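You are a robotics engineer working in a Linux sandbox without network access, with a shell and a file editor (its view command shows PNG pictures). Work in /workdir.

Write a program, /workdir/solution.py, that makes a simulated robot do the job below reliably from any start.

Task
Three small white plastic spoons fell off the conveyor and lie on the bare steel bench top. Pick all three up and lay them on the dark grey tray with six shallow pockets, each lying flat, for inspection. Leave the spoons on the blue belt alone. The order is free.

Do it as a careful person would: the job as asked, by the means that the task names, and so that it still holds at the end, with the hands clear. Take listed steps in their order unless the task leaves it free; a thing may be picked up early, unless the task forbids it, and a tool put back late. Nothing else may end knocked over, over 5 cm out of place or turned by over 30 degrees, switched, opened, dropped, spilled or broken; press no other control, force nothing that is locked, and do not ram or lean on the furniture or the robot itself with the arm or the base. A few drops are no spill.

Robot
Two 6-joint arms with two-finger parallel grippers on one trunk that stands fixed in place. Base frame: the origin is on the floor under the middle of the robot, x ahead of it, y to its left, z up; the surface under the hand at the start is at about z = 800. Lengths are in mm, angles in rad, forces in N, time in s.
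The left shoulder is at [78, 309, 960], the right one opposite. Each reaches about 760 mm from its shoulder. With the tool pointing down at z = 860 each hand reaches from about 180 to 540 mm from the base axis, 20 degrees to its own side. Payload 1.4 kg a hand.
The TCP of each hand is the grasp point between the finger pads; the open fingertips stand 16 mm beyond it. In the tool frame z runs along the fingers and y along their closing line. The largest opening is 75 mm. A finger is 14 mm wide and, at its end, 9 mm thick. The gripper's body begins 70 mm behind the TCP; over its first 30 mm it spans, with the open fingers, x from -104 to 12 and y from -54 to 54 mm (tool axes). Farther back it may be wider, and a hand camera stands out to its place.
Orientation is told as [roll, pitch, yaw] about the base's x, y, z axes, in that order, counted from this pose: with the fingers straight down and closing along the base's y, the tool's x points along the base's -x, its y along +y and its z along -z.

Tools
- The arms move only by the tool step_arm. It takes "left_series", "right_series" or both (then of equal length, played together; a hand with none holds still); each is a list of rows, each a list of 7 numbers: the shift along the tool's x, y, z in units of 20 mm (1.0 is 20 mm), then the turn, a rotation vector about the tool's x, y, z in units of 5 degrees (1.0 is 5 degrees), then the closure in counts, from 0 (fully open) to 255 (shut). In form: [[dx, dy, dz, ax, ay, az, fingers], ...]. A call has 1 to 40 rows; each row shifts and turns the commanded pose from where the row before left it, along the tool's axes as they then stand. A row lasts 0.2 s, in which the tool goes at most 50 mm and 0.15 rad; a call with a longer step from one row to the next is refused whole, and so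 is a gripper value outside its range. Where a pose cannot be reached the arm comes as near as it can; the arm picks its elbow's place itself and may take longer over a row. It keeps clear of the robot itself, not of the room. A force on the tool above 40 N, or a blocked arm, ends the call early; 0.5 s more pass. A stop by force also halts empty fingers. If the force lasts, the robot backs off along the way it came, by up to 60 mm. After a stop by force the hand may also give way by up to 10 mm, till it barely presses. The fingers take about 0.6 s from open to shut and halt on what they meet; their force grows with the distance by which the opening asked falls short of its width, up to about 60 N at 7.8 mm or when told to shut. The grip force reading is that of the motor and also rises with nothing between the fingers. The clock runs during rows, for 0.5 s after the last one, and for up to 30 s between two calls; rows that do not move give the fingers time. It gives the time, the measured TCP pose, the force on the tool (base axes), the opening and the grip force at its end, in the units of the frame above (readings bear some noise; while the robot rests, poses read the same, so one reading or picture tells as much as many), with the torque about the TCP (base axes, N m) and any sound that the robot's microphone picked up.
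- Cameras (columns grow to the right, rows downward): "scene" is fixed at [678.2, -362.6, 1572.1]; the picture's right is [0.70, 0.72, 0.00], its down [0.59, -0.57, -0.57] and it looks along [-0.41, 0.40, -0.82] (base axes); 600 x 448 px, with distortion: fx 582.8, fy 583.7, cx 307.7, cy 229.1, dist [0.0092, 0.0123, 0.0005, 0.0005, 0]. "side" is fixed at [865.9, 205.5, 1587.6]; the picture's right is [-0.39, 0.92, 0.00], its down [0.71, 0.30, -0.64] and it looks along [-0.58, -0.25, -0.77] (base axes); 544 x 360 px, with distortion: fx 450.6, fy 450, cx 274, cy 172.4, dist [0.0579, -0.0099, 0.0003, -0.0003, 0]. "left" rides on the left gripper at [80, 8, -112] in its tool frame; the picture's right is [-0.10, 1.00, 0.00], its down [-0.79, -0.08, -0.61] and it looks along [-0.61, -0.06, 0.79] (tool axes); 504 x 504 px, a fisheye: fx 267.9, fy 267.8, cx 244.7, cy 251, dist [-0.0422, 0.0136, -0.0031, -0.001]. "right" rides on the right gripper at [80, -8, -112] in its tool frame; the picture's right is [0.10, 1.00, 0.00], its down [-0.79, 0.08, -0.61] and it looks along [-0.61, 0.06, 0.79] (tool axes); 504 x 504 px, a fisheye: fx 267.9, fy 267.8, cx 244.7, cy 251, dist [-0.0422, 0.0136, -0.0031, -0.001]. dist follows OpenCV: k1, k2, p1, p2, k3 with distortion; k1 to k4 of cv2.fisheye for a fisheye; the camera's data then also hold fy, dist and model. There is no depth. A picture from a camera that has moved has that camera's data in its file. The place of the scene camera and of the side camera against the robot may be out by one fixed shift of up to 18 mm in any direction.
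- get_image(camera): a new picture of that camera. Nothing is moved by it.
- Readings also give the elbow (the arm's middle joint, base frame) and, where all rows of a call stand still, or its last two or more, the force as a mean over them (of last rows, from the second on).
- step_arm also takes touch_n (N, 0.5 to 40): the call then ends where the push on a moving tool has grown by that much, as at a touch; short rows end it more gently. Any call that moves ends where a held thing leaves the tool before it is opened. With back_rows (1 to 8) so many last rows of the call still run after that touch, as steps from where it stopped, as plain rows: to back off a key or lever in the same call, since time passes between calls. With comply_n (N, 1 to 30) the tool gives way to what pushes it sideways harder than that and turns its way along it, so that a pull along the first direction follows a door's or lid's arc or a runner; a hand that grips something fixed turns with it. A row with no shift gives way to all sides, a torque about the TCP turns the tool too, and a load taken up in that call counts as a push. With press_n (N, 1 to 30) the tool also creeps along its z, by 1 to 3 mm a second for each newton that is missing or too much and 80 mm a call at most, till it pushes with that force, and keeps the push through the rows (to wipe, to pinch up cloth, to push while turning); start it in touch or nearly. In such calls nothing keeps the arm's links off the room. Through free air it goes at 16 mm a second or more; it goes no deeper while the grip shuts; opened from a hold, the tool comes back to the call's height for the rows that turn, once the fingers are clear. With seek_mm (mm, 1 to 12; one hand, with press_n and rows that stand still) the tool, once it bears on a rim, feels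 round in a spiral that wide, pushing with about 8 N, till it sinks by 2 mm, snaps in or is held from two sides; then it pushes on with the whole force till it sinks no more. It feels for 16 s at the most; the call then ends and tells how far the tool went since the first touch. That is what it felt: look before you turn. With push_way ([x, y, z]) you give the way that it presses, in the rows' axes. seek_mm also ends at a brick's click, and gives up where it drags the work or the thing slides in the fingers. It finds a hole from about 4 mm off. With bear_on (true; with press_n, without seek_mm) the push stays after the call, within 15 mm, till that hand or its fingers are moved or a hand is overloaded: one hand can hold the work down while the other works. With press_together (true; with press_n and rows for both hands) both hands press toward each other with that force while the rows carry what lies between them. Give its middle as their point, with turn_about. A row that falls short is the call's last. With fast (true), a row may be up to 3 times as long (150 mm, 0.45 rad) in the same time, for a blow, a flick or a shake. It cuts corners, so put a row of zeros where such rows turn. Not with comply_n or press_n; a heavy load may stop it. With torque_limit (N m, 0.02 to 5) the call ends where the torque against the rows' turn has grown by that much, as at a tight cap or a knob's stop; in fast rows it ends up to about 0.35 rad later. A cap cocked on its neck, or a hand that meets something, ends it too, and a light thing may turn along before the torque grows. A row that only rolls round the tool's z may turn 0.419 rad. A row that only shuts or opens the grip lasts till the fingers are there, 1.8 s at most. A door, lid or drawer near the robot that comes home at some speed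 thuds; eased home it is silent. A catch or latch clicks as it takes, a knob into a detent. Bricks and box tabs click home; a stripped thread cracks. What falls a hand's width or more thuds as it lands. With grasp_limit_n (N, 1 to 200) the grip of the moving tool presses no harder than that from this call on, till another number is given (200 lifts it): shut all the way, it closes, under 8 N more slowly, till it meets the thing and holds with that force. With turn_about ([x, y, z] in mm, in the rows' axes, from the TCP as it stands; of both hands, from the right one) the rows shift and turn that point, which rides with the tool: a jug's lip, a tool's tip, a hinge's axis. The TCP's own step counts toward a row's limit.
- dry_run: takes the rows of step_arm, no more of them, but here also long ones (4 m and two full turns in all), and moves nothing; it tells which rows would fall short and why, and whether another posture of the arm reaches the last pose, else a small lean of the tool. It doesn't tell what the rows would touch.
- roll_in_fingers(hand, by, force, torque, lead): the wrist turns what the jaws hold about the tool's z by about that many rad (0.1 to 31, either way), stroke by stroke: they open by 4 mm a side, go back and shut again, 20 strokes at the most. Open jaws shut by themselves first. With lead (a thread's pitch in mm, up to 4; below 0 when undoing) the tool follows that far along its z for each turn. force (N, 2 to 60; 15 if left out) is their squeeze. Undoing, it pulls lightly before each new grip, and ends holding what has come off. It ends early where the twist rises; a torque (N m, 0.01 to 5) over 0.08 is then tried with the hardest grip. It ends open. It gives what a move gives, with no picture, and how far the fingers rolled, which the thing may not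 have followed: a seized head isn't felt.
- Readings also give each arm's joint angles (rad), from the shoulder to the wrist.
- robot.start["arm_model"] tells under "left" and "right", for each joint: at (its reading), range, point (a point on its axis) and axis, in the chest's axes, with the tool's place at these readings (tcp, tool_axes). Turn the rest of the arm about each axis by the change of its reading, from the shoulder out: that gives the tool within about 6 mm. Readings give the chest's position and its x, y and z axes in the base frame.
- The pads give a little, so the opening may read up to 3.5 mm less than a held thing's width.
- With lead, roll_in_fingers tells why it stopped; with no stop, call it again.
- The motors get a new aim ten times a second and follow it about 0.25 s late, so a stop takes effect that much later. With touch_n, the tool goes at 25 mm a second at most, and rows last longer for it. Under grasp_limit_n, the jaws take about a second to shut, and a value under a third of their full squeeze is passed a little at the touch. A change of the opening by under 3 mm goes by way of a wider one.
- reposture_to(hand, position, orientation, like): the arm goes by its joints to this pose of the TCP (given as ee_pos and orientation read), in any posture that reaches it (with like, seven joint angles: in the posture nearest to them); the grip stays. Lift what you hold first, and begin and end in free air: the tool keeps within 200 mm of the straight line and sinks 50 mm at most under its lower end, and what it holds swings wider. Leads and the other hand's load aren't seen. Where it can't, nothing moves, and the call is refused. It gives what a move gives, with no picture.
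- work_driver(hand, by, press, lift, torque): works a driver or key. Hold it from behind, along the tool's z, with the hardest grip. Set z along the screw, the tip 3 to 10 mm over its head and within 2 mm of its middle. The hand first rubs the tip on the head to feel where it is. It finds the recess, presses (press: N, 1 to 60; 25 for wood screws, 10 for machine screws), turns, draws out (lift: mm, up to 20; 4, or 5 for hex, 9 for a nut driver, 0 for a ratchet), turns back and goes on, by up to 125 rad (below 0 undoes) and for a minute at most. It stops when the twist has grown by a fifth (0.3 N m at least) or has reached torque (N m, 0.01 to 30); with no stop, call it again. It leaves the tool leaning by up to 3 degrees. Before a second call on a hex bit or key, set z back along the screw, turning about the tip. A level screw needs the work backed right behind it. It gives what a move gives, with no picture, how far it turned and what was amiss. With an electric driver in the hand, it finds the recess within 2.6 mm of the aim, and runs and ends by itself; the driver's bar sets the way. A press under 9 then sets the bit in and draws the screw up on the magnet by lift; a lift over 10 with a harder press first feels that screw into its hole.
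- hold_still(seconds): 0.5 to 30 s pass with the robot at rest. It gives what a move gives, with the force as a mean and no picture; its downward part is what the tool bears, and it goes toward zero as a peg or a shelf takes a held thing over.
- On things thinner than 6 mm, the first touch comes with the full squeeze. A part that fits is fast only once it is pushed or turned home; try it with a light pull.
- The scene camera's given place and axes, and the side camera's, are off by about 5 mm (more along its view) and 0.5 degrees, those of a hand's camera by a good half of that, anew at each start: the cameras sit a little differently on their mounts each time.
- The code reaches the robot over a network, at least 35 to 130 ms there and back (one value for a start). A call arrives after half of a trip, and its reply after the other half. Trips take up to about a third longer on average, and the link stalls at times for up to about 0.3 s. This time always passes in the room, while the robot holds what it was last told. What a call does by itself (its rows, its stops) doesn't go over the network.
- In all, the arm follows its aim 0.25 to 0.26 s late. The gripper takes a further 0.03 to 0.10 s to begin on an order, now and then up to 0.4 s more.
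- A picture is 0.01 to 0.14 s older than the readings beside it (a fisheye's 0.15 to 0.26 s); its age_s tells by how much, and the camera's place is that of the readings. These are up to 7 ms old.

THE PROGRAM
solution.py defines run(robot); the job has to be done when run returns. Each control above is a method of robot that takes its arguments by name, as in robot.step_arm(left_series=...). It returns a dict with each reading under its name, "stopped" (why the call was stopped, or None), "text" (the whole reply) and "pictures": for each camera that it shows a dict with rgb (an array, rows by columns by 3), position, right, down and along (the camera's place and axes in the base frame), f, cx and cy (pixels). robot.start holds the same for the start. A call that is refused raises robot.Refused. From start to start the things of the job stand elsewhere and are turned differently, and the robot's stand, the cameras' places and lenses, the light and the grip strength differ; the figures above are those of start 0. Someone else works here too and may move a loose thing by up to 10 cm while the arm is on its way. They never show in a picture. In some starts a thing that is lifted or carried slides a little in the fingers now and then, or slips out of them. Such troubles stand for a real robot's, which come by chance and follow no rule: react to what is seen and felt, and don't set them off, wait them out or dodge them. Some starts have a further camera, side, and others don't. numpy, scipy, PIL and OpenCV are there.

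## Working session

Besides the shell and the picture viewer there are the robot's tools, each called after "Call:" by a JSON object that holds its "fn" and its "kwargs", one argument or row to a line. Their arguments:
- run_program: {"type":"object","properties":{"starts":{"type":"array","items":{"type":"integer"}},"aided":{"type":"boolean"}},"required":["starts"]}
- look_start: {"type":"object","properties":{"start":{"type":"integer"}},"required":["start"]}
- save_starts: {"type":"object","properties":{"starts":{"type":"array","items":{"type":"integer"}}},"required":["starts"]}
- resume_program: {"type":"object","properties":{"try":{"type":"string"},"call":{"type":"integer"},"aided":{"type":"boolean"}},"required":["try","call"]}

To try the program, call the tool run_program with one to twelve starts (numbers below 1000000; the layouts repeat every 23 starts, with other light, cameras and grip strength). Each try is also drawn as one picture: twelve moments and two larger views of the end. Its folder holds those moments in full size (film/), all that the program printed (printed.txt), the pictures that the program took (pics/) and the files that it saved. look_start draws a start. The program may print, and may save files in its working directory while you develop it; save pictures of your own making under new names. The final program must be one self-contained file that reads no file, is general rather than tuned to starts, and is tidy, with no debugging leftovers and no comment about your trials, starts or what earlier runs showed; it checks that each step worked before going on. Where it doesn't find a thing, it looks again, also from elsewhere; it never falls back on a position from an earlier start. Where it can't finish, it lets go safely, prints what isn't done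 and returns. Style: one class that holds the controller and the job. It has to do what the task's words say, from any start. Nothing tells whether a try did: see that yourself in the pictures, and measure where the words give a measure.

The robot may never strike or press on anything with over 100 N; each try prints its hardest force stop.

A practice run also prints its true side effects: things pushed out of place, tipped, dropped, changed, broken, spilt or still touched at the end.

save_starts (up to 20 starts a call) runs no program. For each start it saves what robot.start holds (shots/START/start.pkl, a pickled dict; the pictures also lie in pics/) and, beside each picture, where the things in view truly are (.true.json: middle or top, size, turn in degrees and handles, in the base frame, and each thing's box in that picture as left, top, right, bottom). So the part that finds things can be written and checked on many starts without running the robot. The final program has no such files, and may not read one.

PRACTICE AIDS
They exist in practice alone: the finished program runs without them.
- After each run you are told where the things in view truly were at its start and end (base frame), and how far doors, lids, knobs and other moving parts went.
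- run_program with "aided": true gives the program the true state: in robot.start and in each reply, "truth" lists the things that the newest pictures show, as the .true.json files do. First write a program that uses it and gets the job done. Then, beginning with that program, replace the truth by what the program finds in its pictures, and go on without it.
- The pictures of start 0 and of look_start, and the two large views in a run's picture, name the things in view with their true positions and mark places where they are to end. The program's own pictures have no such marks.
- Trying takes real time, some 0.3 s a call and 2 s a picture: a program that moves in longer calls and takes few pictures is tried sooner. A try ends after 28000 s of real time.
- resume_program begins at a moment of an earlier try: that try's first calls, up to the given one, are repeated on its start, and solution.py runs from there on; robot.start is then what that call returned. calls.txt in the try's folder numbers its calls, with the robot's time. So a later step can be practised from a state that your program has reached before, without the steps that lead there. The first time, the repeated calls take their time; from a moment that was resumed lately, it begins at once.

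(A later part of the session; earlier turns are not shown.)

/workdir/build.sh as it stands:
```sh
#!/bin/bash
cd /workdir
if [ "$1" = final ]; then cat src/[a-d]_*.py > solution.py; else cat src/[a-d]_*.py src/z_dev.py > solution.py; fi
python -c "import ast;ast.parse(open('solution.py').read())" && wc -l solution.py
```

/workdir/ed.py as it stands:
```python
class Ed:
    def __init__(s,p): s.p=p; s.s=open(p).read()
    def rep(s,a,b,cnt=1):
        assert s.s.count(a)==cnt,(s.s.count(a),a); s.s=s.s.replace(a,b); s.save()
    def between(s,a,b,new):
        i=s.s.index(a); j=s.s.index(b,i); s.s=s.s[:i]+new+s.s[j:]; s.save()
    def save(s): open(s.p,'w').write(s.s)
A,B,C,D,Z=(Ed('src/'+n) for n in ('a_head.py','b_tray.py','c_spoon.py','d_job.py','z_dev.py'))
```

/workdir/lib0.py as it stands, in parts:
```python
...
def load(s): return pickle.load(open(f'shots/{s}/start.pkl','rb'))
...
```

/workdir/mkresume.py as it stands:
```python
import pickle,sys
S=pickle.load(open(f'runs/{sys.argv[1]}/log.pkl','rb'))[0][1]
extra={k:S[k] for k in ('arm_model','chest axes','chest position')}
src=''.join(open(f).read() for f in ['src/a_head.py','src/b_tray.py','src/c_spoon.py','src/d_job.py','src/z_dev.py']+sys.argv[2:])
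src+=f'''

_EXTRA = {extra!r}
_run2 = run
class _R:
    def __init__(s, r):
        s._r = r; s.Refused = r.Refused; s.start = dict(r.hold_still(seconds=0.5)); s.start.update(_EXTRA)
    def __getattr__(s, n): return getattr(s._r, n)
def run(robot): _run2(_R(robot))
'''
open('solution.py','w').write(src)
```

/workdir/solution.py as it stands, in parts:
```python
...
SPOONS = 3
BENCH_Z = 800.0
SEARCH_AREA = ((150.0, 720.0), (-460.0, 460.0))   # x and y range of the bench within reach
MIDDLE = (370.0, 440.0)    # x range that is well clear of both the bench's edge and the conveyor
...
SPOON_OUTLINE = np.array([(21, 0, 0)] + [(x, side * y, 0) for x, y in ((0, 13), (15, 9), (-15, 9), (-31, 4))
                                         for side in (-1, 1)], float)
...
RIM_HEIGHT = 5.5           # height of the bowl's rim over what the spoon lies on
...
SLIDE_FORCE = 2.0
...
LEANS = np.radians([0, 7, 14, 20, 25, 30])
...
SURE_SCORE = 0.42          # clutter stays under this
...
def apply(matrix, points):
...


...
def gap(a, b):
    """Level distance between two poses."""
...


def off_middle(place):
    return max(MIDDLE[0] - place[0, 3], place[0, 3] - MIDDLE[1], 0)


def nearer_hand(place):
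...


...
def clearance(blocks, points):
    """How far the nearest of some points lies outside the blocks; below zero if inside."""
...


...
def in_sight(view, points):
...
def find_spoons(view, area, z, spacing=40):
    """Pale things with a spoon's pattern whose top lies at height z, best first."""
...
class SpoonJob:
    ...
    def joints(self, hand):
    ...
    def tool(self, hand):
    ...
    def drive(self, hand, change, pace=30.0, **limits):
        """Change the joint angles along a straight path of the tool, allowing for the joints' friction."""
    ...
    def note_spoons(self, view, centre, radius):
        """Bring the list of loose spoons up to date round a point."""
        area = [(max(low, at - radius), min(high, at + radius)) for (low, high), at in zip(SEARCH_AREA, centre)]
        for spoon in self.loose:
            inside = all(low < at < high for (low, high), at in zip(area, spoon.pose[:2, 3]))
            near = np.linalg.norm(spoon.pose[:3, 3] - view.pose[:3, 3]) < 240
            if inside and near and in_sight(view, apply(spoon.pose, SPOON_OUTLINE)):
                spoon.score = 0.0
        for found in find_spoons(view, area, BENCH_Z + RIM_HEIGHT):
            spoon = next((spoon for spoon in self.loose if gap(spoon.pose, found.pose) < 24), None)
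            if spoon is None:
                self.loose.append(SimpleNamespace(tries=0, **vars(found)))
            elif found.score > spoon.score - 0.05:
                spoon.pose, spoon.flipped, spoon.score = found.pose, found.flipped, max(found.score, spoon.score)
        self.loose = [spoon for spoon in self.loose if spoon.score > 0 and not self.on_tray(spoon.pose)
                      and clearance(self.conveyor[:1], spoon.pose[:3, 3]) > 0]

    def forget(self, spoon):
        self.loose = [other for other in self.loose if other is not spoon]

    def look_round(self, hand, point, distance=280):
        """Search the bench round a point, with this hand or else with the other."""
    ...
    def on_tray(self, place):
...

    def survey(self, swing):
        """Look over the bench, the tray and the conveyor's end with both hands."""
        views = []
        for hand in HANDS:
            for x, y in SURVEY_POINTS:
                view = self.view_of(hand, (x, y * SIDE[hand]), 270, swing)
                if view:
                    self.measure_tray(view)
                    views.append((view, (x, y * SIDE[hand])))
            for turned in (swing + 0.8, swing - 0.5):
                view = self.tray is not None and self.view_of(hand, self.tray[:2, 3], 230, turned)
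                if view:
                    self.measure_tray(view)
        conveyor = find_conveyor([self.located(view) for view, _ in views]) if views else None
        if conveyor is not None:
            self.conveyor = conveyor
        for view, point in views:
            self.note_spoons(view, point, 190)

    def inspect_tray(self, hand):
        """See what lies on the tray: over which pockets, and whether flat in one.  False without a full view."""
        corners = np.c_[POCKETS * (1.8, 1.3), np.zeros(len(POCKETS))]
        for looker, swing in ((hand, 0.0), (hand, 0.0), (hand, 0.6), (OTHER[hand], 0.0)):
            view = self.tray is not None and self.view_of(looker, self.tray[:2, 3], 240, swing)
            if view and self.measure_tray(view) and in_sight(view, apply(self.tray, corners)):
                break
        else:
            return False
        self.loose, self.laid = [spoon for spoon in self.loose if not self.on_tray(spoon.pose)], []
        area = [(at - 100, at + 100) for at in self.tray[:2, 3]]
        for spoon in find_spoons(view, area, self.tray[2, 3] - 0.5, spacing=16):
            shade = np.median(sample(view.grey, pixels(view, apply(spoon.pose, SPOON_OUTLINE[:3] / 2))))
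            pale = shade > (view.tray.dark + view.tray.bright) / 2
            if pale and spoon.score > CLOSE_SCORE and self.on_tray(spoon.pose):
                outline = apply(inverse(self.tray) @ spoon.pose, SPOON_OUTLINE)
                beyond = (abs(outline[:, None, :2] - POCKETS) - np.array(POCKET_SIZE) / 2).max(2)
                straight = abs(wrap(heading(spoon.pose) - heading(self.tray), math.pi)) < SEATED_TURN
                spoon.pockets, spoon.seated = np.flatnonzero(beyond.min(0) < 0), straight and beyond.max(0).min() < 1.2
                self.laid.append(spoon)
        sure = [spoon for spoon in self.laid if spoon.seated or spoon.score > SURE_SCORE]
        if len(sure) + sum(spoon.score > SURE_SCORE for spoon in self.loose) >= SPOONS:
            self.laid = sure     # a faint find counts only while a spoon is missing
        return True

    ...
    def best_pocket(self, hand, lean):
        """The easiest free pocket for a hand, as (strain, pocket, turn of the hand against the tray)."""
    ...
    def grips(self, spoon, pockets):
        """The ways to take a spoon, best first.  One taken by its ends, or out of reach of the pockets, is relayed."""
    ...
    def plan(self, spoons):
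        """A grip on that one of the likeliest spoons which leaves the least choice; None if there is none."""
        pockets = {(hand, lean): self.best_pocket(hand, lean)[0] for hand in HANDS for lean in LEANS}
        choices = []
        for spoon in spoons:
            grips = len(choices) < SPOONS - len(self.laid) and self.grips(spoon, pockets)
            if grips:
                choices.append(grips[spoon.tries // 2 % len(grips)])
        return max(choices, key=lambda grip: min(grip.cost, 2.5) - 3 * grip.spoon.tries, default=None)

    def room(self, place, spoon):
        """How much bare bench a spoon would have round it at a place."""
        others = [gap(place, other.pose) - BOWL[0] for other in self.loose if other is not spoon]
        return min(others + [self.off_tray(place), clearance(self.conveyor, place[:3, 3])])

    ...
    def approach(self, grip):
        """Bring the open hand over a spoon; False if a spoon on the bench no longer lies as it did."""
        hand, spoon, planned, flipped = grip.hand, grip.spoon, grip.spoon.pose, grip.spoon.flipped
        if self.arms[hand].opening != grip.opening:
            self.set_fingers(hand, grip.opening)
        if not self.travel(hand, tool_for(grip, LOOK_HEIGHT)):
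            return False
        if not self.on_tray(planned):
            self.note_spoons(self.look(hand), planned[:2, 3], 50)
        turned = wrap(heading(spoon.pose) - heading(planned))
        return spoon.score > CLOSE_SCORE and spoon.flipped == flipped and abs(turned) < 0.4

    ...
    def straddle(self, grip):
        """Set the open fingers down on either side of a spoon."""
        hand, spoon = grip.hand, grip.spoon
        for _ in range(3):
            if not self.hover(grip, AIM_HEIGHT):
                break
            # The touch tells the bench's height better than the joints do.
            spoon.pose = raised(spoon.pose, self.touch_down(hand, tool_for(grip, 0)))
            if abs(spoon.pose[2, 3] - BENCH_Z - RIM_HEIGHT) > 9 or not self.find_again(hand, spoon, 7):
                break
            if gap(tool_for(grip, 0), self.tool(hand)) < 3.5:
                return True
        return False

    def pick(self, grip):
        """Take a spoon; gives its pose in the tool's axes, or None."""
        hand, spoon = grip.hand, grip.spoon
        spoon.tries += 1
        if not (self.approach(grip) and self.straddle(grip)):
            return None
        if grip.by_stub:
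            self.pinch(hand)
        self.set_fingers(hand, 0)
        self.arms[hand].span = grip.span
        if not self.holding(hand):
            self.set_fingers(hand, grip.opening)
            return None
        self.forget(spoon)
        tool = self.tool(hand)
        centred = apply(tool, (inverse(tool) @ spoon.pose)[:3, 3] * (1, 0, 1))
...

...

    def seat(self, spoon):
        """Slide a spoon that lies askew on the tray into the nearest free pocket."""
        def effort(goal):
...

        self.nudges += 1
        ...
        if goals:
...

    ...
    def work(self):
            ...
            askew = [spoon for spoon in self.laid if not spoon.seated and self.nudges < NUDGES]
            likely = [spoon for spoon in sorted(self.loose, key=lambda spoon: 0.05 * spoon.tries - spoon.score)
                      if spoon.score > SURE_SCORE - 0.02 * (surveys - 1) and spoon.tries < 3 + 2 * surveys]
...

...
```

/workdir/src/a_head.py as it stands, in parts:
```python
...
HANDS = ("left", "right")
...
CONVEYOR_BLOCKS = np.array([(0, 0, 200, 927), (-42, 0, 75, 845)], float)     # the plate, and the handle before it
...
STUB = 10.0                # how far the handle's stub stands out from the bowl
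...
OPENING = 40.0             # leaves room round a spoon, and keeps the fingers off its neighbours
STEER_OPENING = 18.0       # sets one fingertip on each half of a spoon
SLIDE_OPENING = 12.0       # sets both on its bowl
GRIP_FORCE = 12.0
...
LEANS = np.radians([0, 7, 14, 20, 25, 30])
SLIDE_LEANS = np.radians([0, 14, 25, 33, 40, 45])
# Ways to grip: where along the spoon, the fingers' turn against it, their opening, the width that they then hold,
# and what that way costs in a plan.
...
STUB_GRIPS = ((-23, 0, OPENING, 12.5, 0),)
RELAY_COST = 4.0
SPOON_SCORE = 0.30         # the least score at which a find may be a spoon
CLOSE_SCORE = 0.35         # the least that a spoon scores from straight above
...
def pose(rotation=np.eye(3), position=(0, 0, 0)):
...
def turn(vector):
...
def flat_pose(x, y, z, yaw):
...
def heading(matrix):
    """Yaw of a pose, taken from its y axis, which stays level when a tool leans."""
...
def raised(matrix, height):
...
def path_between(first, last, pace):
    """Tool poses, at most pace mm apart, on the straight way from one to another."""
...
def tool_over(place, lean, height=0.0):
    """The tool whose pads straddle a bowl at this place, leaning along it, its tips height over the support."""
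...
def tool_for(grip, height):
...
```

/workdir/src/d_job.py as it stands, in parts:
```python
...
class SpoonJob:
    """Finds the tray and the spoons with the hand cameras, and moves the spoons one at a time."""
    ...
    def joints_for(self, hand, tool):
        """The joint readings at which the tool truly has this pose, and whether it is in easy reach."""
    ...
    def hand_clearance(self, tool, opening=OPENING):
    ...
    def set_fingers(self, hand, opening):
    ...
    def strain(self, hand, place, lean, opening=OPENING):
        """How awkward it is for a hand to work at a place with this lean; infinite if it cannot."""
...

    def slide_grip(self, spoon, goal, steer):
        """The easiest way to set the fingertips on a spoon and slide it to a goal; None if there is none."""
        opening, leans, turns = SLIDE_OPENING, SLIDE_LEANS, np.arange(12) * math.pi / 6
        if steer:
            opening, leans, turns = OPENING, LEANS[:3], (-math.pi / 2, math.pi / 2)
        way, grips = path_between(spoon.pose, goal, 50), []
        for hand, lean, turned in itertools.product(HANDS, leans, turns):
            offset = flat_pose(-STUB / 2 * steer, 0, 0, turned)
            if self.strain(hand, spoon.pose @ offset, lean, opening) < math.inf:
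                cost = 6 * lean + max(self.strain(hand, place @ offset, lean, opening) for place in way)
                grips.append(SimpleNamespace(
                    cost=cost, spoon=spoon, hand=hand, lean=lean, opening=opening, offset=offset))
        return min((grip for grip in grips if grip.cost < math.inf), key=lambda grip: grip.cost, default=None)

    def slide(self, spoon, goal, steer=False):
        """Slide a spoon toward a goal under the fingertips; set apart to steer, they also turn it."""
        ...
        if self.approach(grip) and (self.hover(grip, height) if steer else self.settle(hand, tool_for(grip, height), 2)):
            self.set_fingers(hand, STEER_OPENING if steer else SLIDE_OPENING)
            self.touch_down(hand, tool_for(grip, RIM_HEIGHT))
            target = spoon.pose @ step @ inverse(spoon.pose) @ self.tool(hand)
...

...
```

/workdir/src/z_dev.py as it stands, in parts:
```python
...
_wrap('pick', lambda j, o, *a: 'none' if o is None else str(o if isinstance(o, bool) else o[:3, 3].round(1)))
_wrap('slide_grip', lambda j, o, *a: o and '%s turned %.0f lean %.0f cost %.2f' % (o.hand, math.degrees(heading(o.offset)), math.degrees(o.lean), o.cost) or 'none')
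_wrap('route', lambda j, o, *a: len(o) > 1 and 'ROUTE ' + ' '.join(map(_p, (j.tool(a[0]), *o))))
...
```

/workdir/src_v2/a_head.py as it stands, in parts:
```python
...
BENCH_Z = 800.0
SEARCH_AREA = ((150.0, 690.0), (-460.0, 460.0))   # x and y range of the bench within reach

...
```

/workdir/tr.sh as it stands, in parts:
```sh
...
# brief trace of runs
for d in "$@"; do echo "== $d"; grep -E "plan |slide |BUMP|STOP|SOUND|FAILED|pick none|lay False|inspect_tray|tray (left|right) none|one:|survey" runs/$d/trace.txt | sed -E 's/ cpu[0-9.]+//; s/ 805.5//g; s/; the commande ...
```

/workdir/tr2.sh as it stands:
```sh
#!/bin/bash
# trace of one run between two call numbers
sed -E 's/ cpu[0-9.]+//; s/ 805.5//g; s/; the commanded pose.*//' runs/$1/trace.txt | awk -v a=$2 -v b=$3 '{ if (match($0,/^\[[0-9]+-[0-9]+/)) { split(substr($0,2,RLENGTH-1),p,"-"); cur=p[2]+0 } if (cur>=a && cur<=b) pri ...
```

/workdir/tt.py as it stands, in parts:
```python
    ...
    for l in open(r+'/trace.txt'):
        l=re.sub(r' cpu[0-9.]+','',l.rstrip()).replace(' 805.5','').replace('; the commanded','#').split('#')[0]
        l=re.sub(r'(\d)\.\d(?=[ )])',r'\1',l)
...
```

```bash
cd /workdir && python tt.py 027_start66 | head -30; X=measure_tray W=170 ./tr2.sh 027_start66 47 100
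```

```text
== runs/027_start66
[0-42 t255] survey [ 584. -184.] (620 48 -134)0.51/0 (157 -223 101)0.31/0 (173 -0 127)0.31/0
[42-45 t288] laid [0] [3]  TRUE 
[45-45 t288] plan none
[45-45 t288] slide_grip none
[45-45 t288] slide left (620 48 -134) -> (494 82 -134)
[49-53 t307] laid [0] [3]  TRUE 
[53-53 t307] plan none
[53-53 t307] slide_grip none
[53-53 t307] slide left (620 48 -134) -> (494 82 -134)
[57-60 t321] laid [0] [3]  TRUE 
[60-60 t321] plan none
[60-60 t321] slide_grip none
[60-60 t321] slide left (620 48 -134) -> (494 82 -134)
[63-67 t336] laid [0] [3]  TRUE 
[67-67 t336] plan none
[67-67 t336] slide_grip none
[67-67 t336] slide left (620 48 -134) -> (494 82 -134)
[70-74 t350] laid [0] [3]  TRUE 
[74-74 t350] plan none
[74-74 t350] slide_grip none
[74-74 t350] slide left (620 48 -134) -> (494 82 -134)
[77-81 t364] laid [0] [3]  TRUE 
[105-153 t478] survey [ 588. -184.] (617 47 -134)0.72/5 (578 -174 -93)0.31/0F
[153-156 t508] laid [0] [3]  TRUE 
[156-156 t508] plan none
[156-156 t508] slide_grip left turned 90 lean 45 cost 6.78
[165-165 t530] bumped BUMP [-3.4, 5.3, 7.5] [-0.81, -0.34, -0.25]
[165-165 t530] bumped BUMP [-3.4, 5.3, 7.5] [-0.81, -0.34, -0.25]
[165-165 t530] bumped BUMP [-3.4, 5.3, 7.5] [-0.81, -0.34, -0.25]
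[49-49 t299] note_spoons (620.1 48.5 -134)0.51/1 (157.1 -223.8 101)0.31/0 (173.0 -0.4 127)0.31/0 (388.9 -51.0 176)0.32/0F
[49-53 t307] inspect_tray True laid [0] [3] | (620.1 48.5 -134)0.51/1 (157.1 -223.8 101)0.31/0 (173.0 -0.4 127)0.31/0 (388.9 -51.0 176)0.32/0F
[53-53 t307] plan none
[53-53 t307] slide_grip none
[53-53 t307] slide left (620.1 48.5 -134) -> (494.6 82.1 -134)
[57-57 t315] note_spoons (620.1 48.5 -134)0.51/2 (157.1 -223.8 101)0.31/0 (173.0 -0.4 127)0.31/0 (388.9 -51.0 176)0.32/0F (343.4 -48.5 176)0.30/0F
[57-60 t321] inspect_tray True laid [0] [3] | (620.1 48.5 -134)0.51/2 (157.1 -223.8 101)0.31/0 (173.0 -0.4 127)0.31/0 (388.9 -51.0 176)0.32/0F (343.4 -48.5 176)0.30/0F
[60-60 t321] plan none
[60-60 t321] slide_grip none
[60-60 t321] slide left (620.1 48.5 -134) -> (494.6 82.1 -134)
[63-63 t328] note_spoons (620.1 48.5 -134)0.51/3 (157.1 -223.8 101)0.31/0 (173.0 -0.4 127)0.31/0 (389.1 -49.4 175)0.32/0F (343.4 -48.5 176)0.30/0F
[63-67 t336] inspect_tray True laid [0] [3] | (620.1 48.5 -134)0.51/3 (157.1 -223.8 101)0.31/0 (173.0 -0.4 127)0.31/0 (389.1 -49.4 175)0.32/0F (343.4 -48.5 176)0.30/0F
[67-67 t336] plan none
[67-67 t336] slide_grip none
[67-67 t336] slide left (620.1 48.5 -134) -> (494.6 82.1 -134)
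[70-70 t343] note_spoons (620.1 48.5 -134)0.51/4 (157.1 -223.8 101)0.31/0 (173.0 -0.4 127)0.31/0 (389.1 -49.4 175)0.32/0F (343.4 -48.5 176)0.30/0F
[70-74 t350] inspect_tray True laid [0] [3] | (620.1 48.5 -134)0.51/4 (157.1 -223.8 101)0.31/0 (173.0 -0.4 127)0.31/0 (389.1 -49.4 175)0.32/0F (343.4 -48.5 176)0.30/0F
[74-74 t350] plan none
[74-74 t350] slide_grip none
[74-74 t350] slide left (620.1 48.5 -134) -> (494.6 82.1 -134)
[77-77 t357] note_spoons (620.1 48.5 -134)0.51/5 (157.1 -223.8 101)0.31/0 (173.0 -0.4 127)0.31/0 (389.1 -49.4 175)0.32/0F (343.4 -48.5 176)0.30/0F
[77-81 t364] inspect_tray True laid [0] [3] | (620.1 48.5 -134)0.51/5 (157.1 -223.8 101)0.31/0 (173.0 -0.4 127)0.31/0 (389.1 -49.4 175)0.32/0F (343.4 -48.5 176)0.30/0F
[85-85 t373] note_spoons (620.1 48.5 -134)0.51/5 (157.1 -223.8 101)0.31/0 (173.0 -0.4 127)0.31/0 (296.1 37.1 87)0.34/0F
[89-89 t383] note_spoons (620.1 48.5 -134)0.51/5 (157.1 -223.8 101)0.31/0 (173.0 -0.4 127)0.31/0
[93-93 t393] note_spoons (620.1 48.5 -134)0.51/5 (157.1 -223.8 101)0.31/0 (238.4 16.8 -93)0.32/0F (247.0 -72.4 -92)0.31/0F
[98-98 t403] note_spoons (620.1 48.5 -134)0.51/5 (157.1 -223.8 101)0.31/0 (247.0 -72.4 -92)0.31/0F
```

```bash
cd /workdir && X=note_spoons W=170 ./tr2.sh 027_start66 157 200 | grep -v measure_tray | head -20; cat > t54.py <<'E'
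exec(open('t40.py').read().split("if __name__")[0])
j=SpoonJob(SimpleNamespace(start=load(20))); j.conveyor=CONVEYOR_BLOCKS+(599,-171,0,0)
p=flat_pose(623.7,60.3,805.5,0)
for roll in (0,15,30):
  print('side tilt',roll)
  for lean in (25,33,40,45):
    s=''
    for h in range(-90,31,15):
        t=tool_over(p@flat_pose(0,0,0,math.radians(h)),math.radians(lean))
        t=pose(position=p[:3,3])@pose(turn((-math.radians(roll),0,0)))@pose(position=-p[:3,3])@t
        ok=all(j.joints_for('left',raised(t,z))[1] for z in (0,55))
        s+=' %4d:%3.0f%s'%(h,j.hand_clearance(t,12),'*' if ok else ' ')
    print(lean,s)
E
python t54.py
```

```text
[156-157 t515] set_fingers left 12.0 -> 12.8 f 0.0 at (248.4 328.9 989.5 0)
[165-165 t530] bumped BUMP [-3.4, 5.3, 7.5] [-0.81, -0.34, -0.25]
[165-165 t530] bumped BUMP [-3.4, 5.3, 7.5] [-0.81, -0.34, -0.25]
[165-165 t530] bumped BUMP [-3.4, 5.3, 7.5] [-0.81, -0.34, -0.25]
[162-165 t530] go FAILED left (614.4 49.4 842.8 -46) [ -7.8  -1.7 -11.4] [ 1.2  1.9 -0.6] deg
[162-165 t530] settle [ -7.8  -1.7 -17.4] [ 1.2  1.9 -0.6] deg F [-3.4, 5.3, 7.5]
[156-165 t530] slide left (619.9 43.7 -136) -> (491.8 81.2 -134)
[171-175 t543] inspect_tray True laid [0] [3] | (619.9 43.7 -136)0.65/6 (578.1 -174.6 -93)0.31/0F (392.9 -52.0 176)0.31/0F
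[175-175 t543] plan none
[175-175 t543] slide_grip none
[175-175 t543] slide left (619.9 43.7 -136) -> (494.4 77.3 -136)
[178-181 t557] inspect_tray True laid [0] [3] | (619.9 43.7 -136)0.65/7 (578.1 -174.6 -93)0.31/0F (392.9 -52.0 176)0.31/0F
side tilt 0
25   -90: -3   -75: -8   -60:-12   -45:-12   -30:-14   -15:-19     0:-23    15:-21    30:-24 
33   -90:  6   -75:  6   -60:  1   -45: -1   -30:-10*  -15:-10*    0:-20    15:-22    30:-26 
40   -90: 10   -75: 10   -60: 10*  -45:  8*  -30: -3*  -15: -8*    0: -8*   15:-23*   30:-24 
45   -90: 15   -75: 12   -60: 12*  -45: 12*  -30:  6*  -15: -6*    0: -8*   15:-15*   30:-28 
side tilt 15
25   -90: 10   -75:  9   -60:  5   -45: -1   -30: -1   -15:  0     0:  1    15: -2    30:-13 
33   -90: 22   -75: 16   -60: 15*  -45: 10*  -30:  6*  -15:  5*    0:  4*   15: -6*   30: -7 
40   -90: 23   -75: 20*  -60: 19*  -45: 19*  -30: 13*  -15:  9*    0:  4*   15: -1*   30:-13*
45   -90: 23   -75: 21*  -60: 20*  -45: 19*  -30: 18*  -15: 11*    0:  3*   15: -1*   30:-12*
side tilt 30
25   -90: 22   -75: 20   -60: 19*  -45: 19*  -30: 20*  -15: 21*    0: 20*   15: 11*   30:  7 
33   -90: 24   -75: 22*  -60: 20*  -45: 20*  -30: 21*  -15: 21*    0: 20*   15: 13*   30: -0*
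40   -90: 25   -75: 23*  -60: 22*  -45: 21*  -30: 22*  -15: 20*    0: 20*   15: 15*   30:  1*
45   -90: 26   -75: 24*  -60: 23*  -45: 22*  -30: 22*  -15: 20*    0: 20*   15: 12*   30:  5*
```

```bash
cd /workdir && cat > e7.py <<'E'
from ed import *
A.rep("SLIDE_OPENING = 12.0       # sets both on its bowl","SLIDE_OPENING = 6.0        # sets both on its bowl")
A.rep("SLIDE_LEANS = np.radians([0, 14, 25, 33, 40, 45])\n","")
A.rep("RELAY_COST = 4.0\n",'''# Ways to stand on a spoon and slide it: the hand's lean, its tilt to the side, and its turn against the spoon.
SLIDE_STANCES = np.radians(list(itertools.product((0, 14, 25, 33, 40, 45), (0, 25, -25), range(0, 360, 30))))
STEER_STANCES = np.radians(list(itertools.product((0, 7, 14), (0,), (90, -90))))
RELAY_COST = 4.0
''')
D.between("    def slide_grip(self","    def slide(self",'''    def slide_grip(self, spoon, goal, steer):
        """The easiest way to set the fingertips on a spoon and slide it to a goal; None if there is none."""
        stances, opening = (STEER_STANCES, OPENING) if steer else (SLIDE_STANCES, SLIDE_OPENING)
        best, least = None, math.inf
        for (lean, tilt, turned), hand in itertools.product(stances, HANDS):
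            offset, effort = flat_pose(-STUB / 2 * steer, 0, 0, turned) @ pose(turn((tilt, 0, 0))), 3 * lean + abs(tilt)
            cost = effort
            for place in path_between(spoon.pose, goal, 50):
                if cost < least:
                    cost = max(cost, effort + self.strain(hand, place @ offset, lean, opening))
            if cost < least:
                best, least = SimpleNamespace(spoon=spoon, hand=hand, lean=lean, opening=opening, offset=offset), cost
        return best

''')
D.rep("            self.set_fingers(hand, STEER_OPENING if steer else SLIDE_OPENING)\n","            self.set_fingers(hand, min(STEER_OPENING, grip.opening))\n")
Z.rep("'%s turned %.0f lean %.0f cost %.2f' % (o.hand, math.degrees(heading(o.offset)), math.degrees(o.lean), o.cost)","'%s heading %.0f lean %.0f tilt %.0f clear %.0f' % (o.hand, math.degrees(heading(o.spoon.pose @ o.offset)), math.degrees(o.lean), math.degrees(math.asin(o.offset[2, 1])), j.hand_clearance(tool_for(o, 0), o.opening))")
E
python e7.py && python mkresume.py 024_start66
```

```text
(no output)
```

Call:
{"fn": "resume_program", "kwargs": {
  "try": "024_start66",
  "call": 138,
  "aided": true
}}

```text
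start 66: the program ran to its end; ended at 1165 s after 504 calls; force stops 0; side effects: keep tub was pushed out of place; picture: runs/028_start66/film.png
truly, at the start (base frame, mm): plastic spoon middle [573.0, 139.0, 803.0], turned -156.0 degrees; sample tray middle [386.0, 27.0, 805.0], turned 179.0 degrees; plastic spoon middle [486.0, -189.0, 803.0], turned -20.0 degrees; plastic spoon middle [364.0, -284.0, 803.0], turned 148.0 degrees; tare key middle [562.0, 439.0, 836.0], slid to -0.0 (shut 0.0, open 2.0); sample cup middle [575.0, 332.0, 828.0], turned -90.0 degrees; bench scale middle [630.0, 482.0, 821.0], turned -90.0 degrees; catch tray middle [654.0, -171.0, 825.0], turned -90.0 degrees; batch card middle [580.0, 657.0, 801.0], turned -86.0 degrees; scrap cup middle [575.0, -485.0, 828.0], turned -90.0 degrees
truly, at the end (base frame, mm): plastic spoon middle [641.0, 55.0, 803.0], turned -123.0 degrees; sample tray middle [386.0, 27.0, 805.0], turned 179.0 degrees; plastic spoon middle [426.0, -13.0, 808.0], turned -2.0 degrees; plastic spoon middle [348.0, -11.0, 808.0], turned 179.0 degrees; tare key middle [555.0, 450.0, 836.0], slid to -0.0 (shut 0.0, open 2.0); sample cup middle [575.0, 332.0, 828.0], turned -90.0 degrees; scrap cup middle [575.0, -485.0, 828.0], turned -90.0 degrees; start button middle [572.0, -605.0, 874.0], slid to -0.0 (shut 0.0, open 4.0); bench scale middle [597.0, 519.0, 821.0], turned -63.0 degrees
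truly, parts that move: tare key slides from 0 (shut) to 2 (open) mm: -0 at the start, -0 to -0 on the way, -0 at the end; measuring wheel turns from 0 (shut) to 360 (open) degrees: -0 at the start, -0 to -0 on the way, -0 at the end; encoder arm turns from 0 (shut) to 100 (open) degrees: -0 at the start, -0 to -0 on the way, -0 at the end; start button slides from 0 (shut) to 4 (open) mm: -0 at the start, -0 to -0 on the way, -0 at the end; speed dial turns from 0 (shut) to 120 (open) degrees: 0 at the start, 0 to 0 on the way, 0 at the end; pressure knob turns from 0 (shut) to 180 (open) degrees: 180 at the start, 180 to 180 on the way, 180 at the end; air shut-off valve turns from 0 (shut) to 90 (open) degrees: 90 at the start, 90 to 90 on the way, 90 at the end; spray bottle trigger turns from 0 (shut) to 20 (open) degrees: -0 at the start, -0 to -0 on the way, -0 at the end
Not done: 2 of 3 spoons lie on the tray, 2 of them flat in a pocket.
```

```bash
cd /workdir && python tt.py 028_start66 | head -20; X=measure_tray W=170 ./tr2.sh 028_start66 46 100; grep slide_grip runs/028_start66/trace.txt | head -3
```

```text
== runs/028_start66
[0-41 t254] survey [ 588. -172.] (620 48 -133)0.59/0 (294 -9 -93)0.32/0F (173 -4 134)0.32/0
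[41-44 t283] laid [0] [3]  TRUE 
[44-44 t283] plan none
[44-44 t283] slide_grip left heading -13 lean 33 tilt -25 clear 13
   STOP 64 stopped in row 22 (left hand): the arm was blocked (hand on something outside)
[64-64 t325] bumped BUMP [1.0, 0.3, 0.7] [-0.03, -0.11, 0.06]
[44-64 t325] slide left (621 45 -136) -> (494 82 -133)
[69-72 t337] laid [0] [3]  TRUE 
[72-72 t337] plan none
[72-72 t337] slide_grip none
[72-72 t337] slide left (621 45 -136) -> (495 79 -136)
[75-78 t351] laid [0] [3]  TRUE 
[78-78 t351] plan none
[78-78 t351] slide_grip none
[78-78 t351] slide left (621 45 -136) -> (495 79 -136)
[82-85 t366] laid [0] [3]  TRUE 
[85-85 t366] plan none
[85-85 t366] slide_grip none
[85-85 t366] slide left (621 45 -136) -> (495 79 -136)
[50-50 t299] note_spoons (621.1 45.5 -136)0.64/1 (294.6 -9.7 -93)0.32/0F (173.9 -4.5 134)0.32/0
[50-52 t303] settle [-1.6  0.  -1.3] [ 0.3  0.5 -0.3] deg F [2.9, 0.8, 0.2]
[52-53 t304] set_fingers left 6.0 -> 6.1 f 0.1 at (621.0 60.0 835.8 -16)
[53-62 t312] touch_down h 6.1 [-1.5 -0.6 -6.2] [ 0.4  1.3 -0.4] deg F [2.1, -0.2, 2.8]
[62-63 t319] drive PRESS True at (573.3 60.0 818.4 -19) F [10.2, -2.3, 2.6]
   STOP 64 stopped in row 22 (left hand): the arm was blocked (hand on something outside)
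[64-64 t325] bumped BUMP [1.0, 0.3, 0.7] [-0.03, -0.11, 0.06]
[63-64 t325] drive PRESS False at (538.3 68.1 823.1 -19) F [1.0, 0.3, 0.7]
[44-64 t325] slide left (621.1 45.5 -136) -> (494.8 82.6 -133)
[69-69 t330] note_spoons (621.1 45.5 -136)0.64/1 (294.6 -9.7 -93)0.32/0F (173.9 -4.5 134)0.32/0 (397.0 -52.0 -2)0.34/0F
[69-72 t337] inspect_tray True laid [0] [3] | (621.1 45.5 -136)0.64/1 (294.6 -9.7 -93)0.32/0F (173.9 -4.5 134)0.32/0 (397.0 -52.0 -2)0.34/0F
[72-72 t337] plan none
[72-72 t337] slide_grip none
[72-72 t337] slide left (621.1 45.5 -136) -> (495.5 79.2 -136)
[75-75 t344] note_spoons (621.1 45.5 -136)0.64/2 (294.6 -9.7 -93)0.32/0F (173.9 -4.5 134)0.32/0 (390.3 -50.5 176)0.34/0F
[75-78 t351] inspect_tray True laid [0] [3] | (621.1 45.5 -136)0.64/2 (294.6 -9.7 -93)0.32/0F (173.9 -4.5 134)0.32/0 (390.3 -50.5 176)0.34/0F
[78-78 t351] plan none
[78-78 t351] slide_grip none
[78-78 t351] slide left (621.1 45.5 -136) -> (495.5 79.2 -136)
[82-82 t359] note_spoons (621.1 45.5 -136)0.64/3 (294.6 -9.7 -93)0.32/0F (173.9 -4.5 134)0.32/0 (388.3 -49.1 1)0.34/0F
[82-85 t366] inspect_tray True laid [0] [3] | (621.1 45.5 -136)0.64/3 (294.6 -9.7 -93)0.32/0F (173.9 -4.5 134)0.32/0 (388.3 -49.1 1)0.34/0F
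[85-85 t366] plan none
[85-85 t366] slide_grip none
[85-85 t366] slide left (621.1 45.5 -136) -> (495.5 79.2 -136)
[89-89 t373] note_spoons (623.0 43.8 -136)0.64/4 (294.6 -9.7 -93)0.32/0F (173.9 -4.5 134)0.32/0 (389.1 -51.3 -1)0.34/0F
[89-95 t381] inspect_tray True laid [0] [3] | (623.0 43.8 -136)0.64/4 (294.6 -9.7 -93)0.32/0F (173.9 -4.5 134)0.32/0 (389.1 -51.3 -1)0.34/0F
[95-95 t381] plan none
[95-95 t381] slide_grip none
[95-95 t381] slide left (623.0 43.8 -136) -> (497.4 77.5 -136)
[98-98 t387] note_spoons (623.0 43.8 -136)0.64/5 (294.6 -9.7 -93)0.32/0F (173.9 -4.5 134)0.32/0 (397.6 -50.5 -2)0.34/0F
[44-44 t283 cpu0.7] slide_grip left heading -13 lean 33 tilt -25 clear 13
[72-72 t337 cpu0.3] slide_grip none
[78-78 t351 cpu0.3] slide_grip none
```

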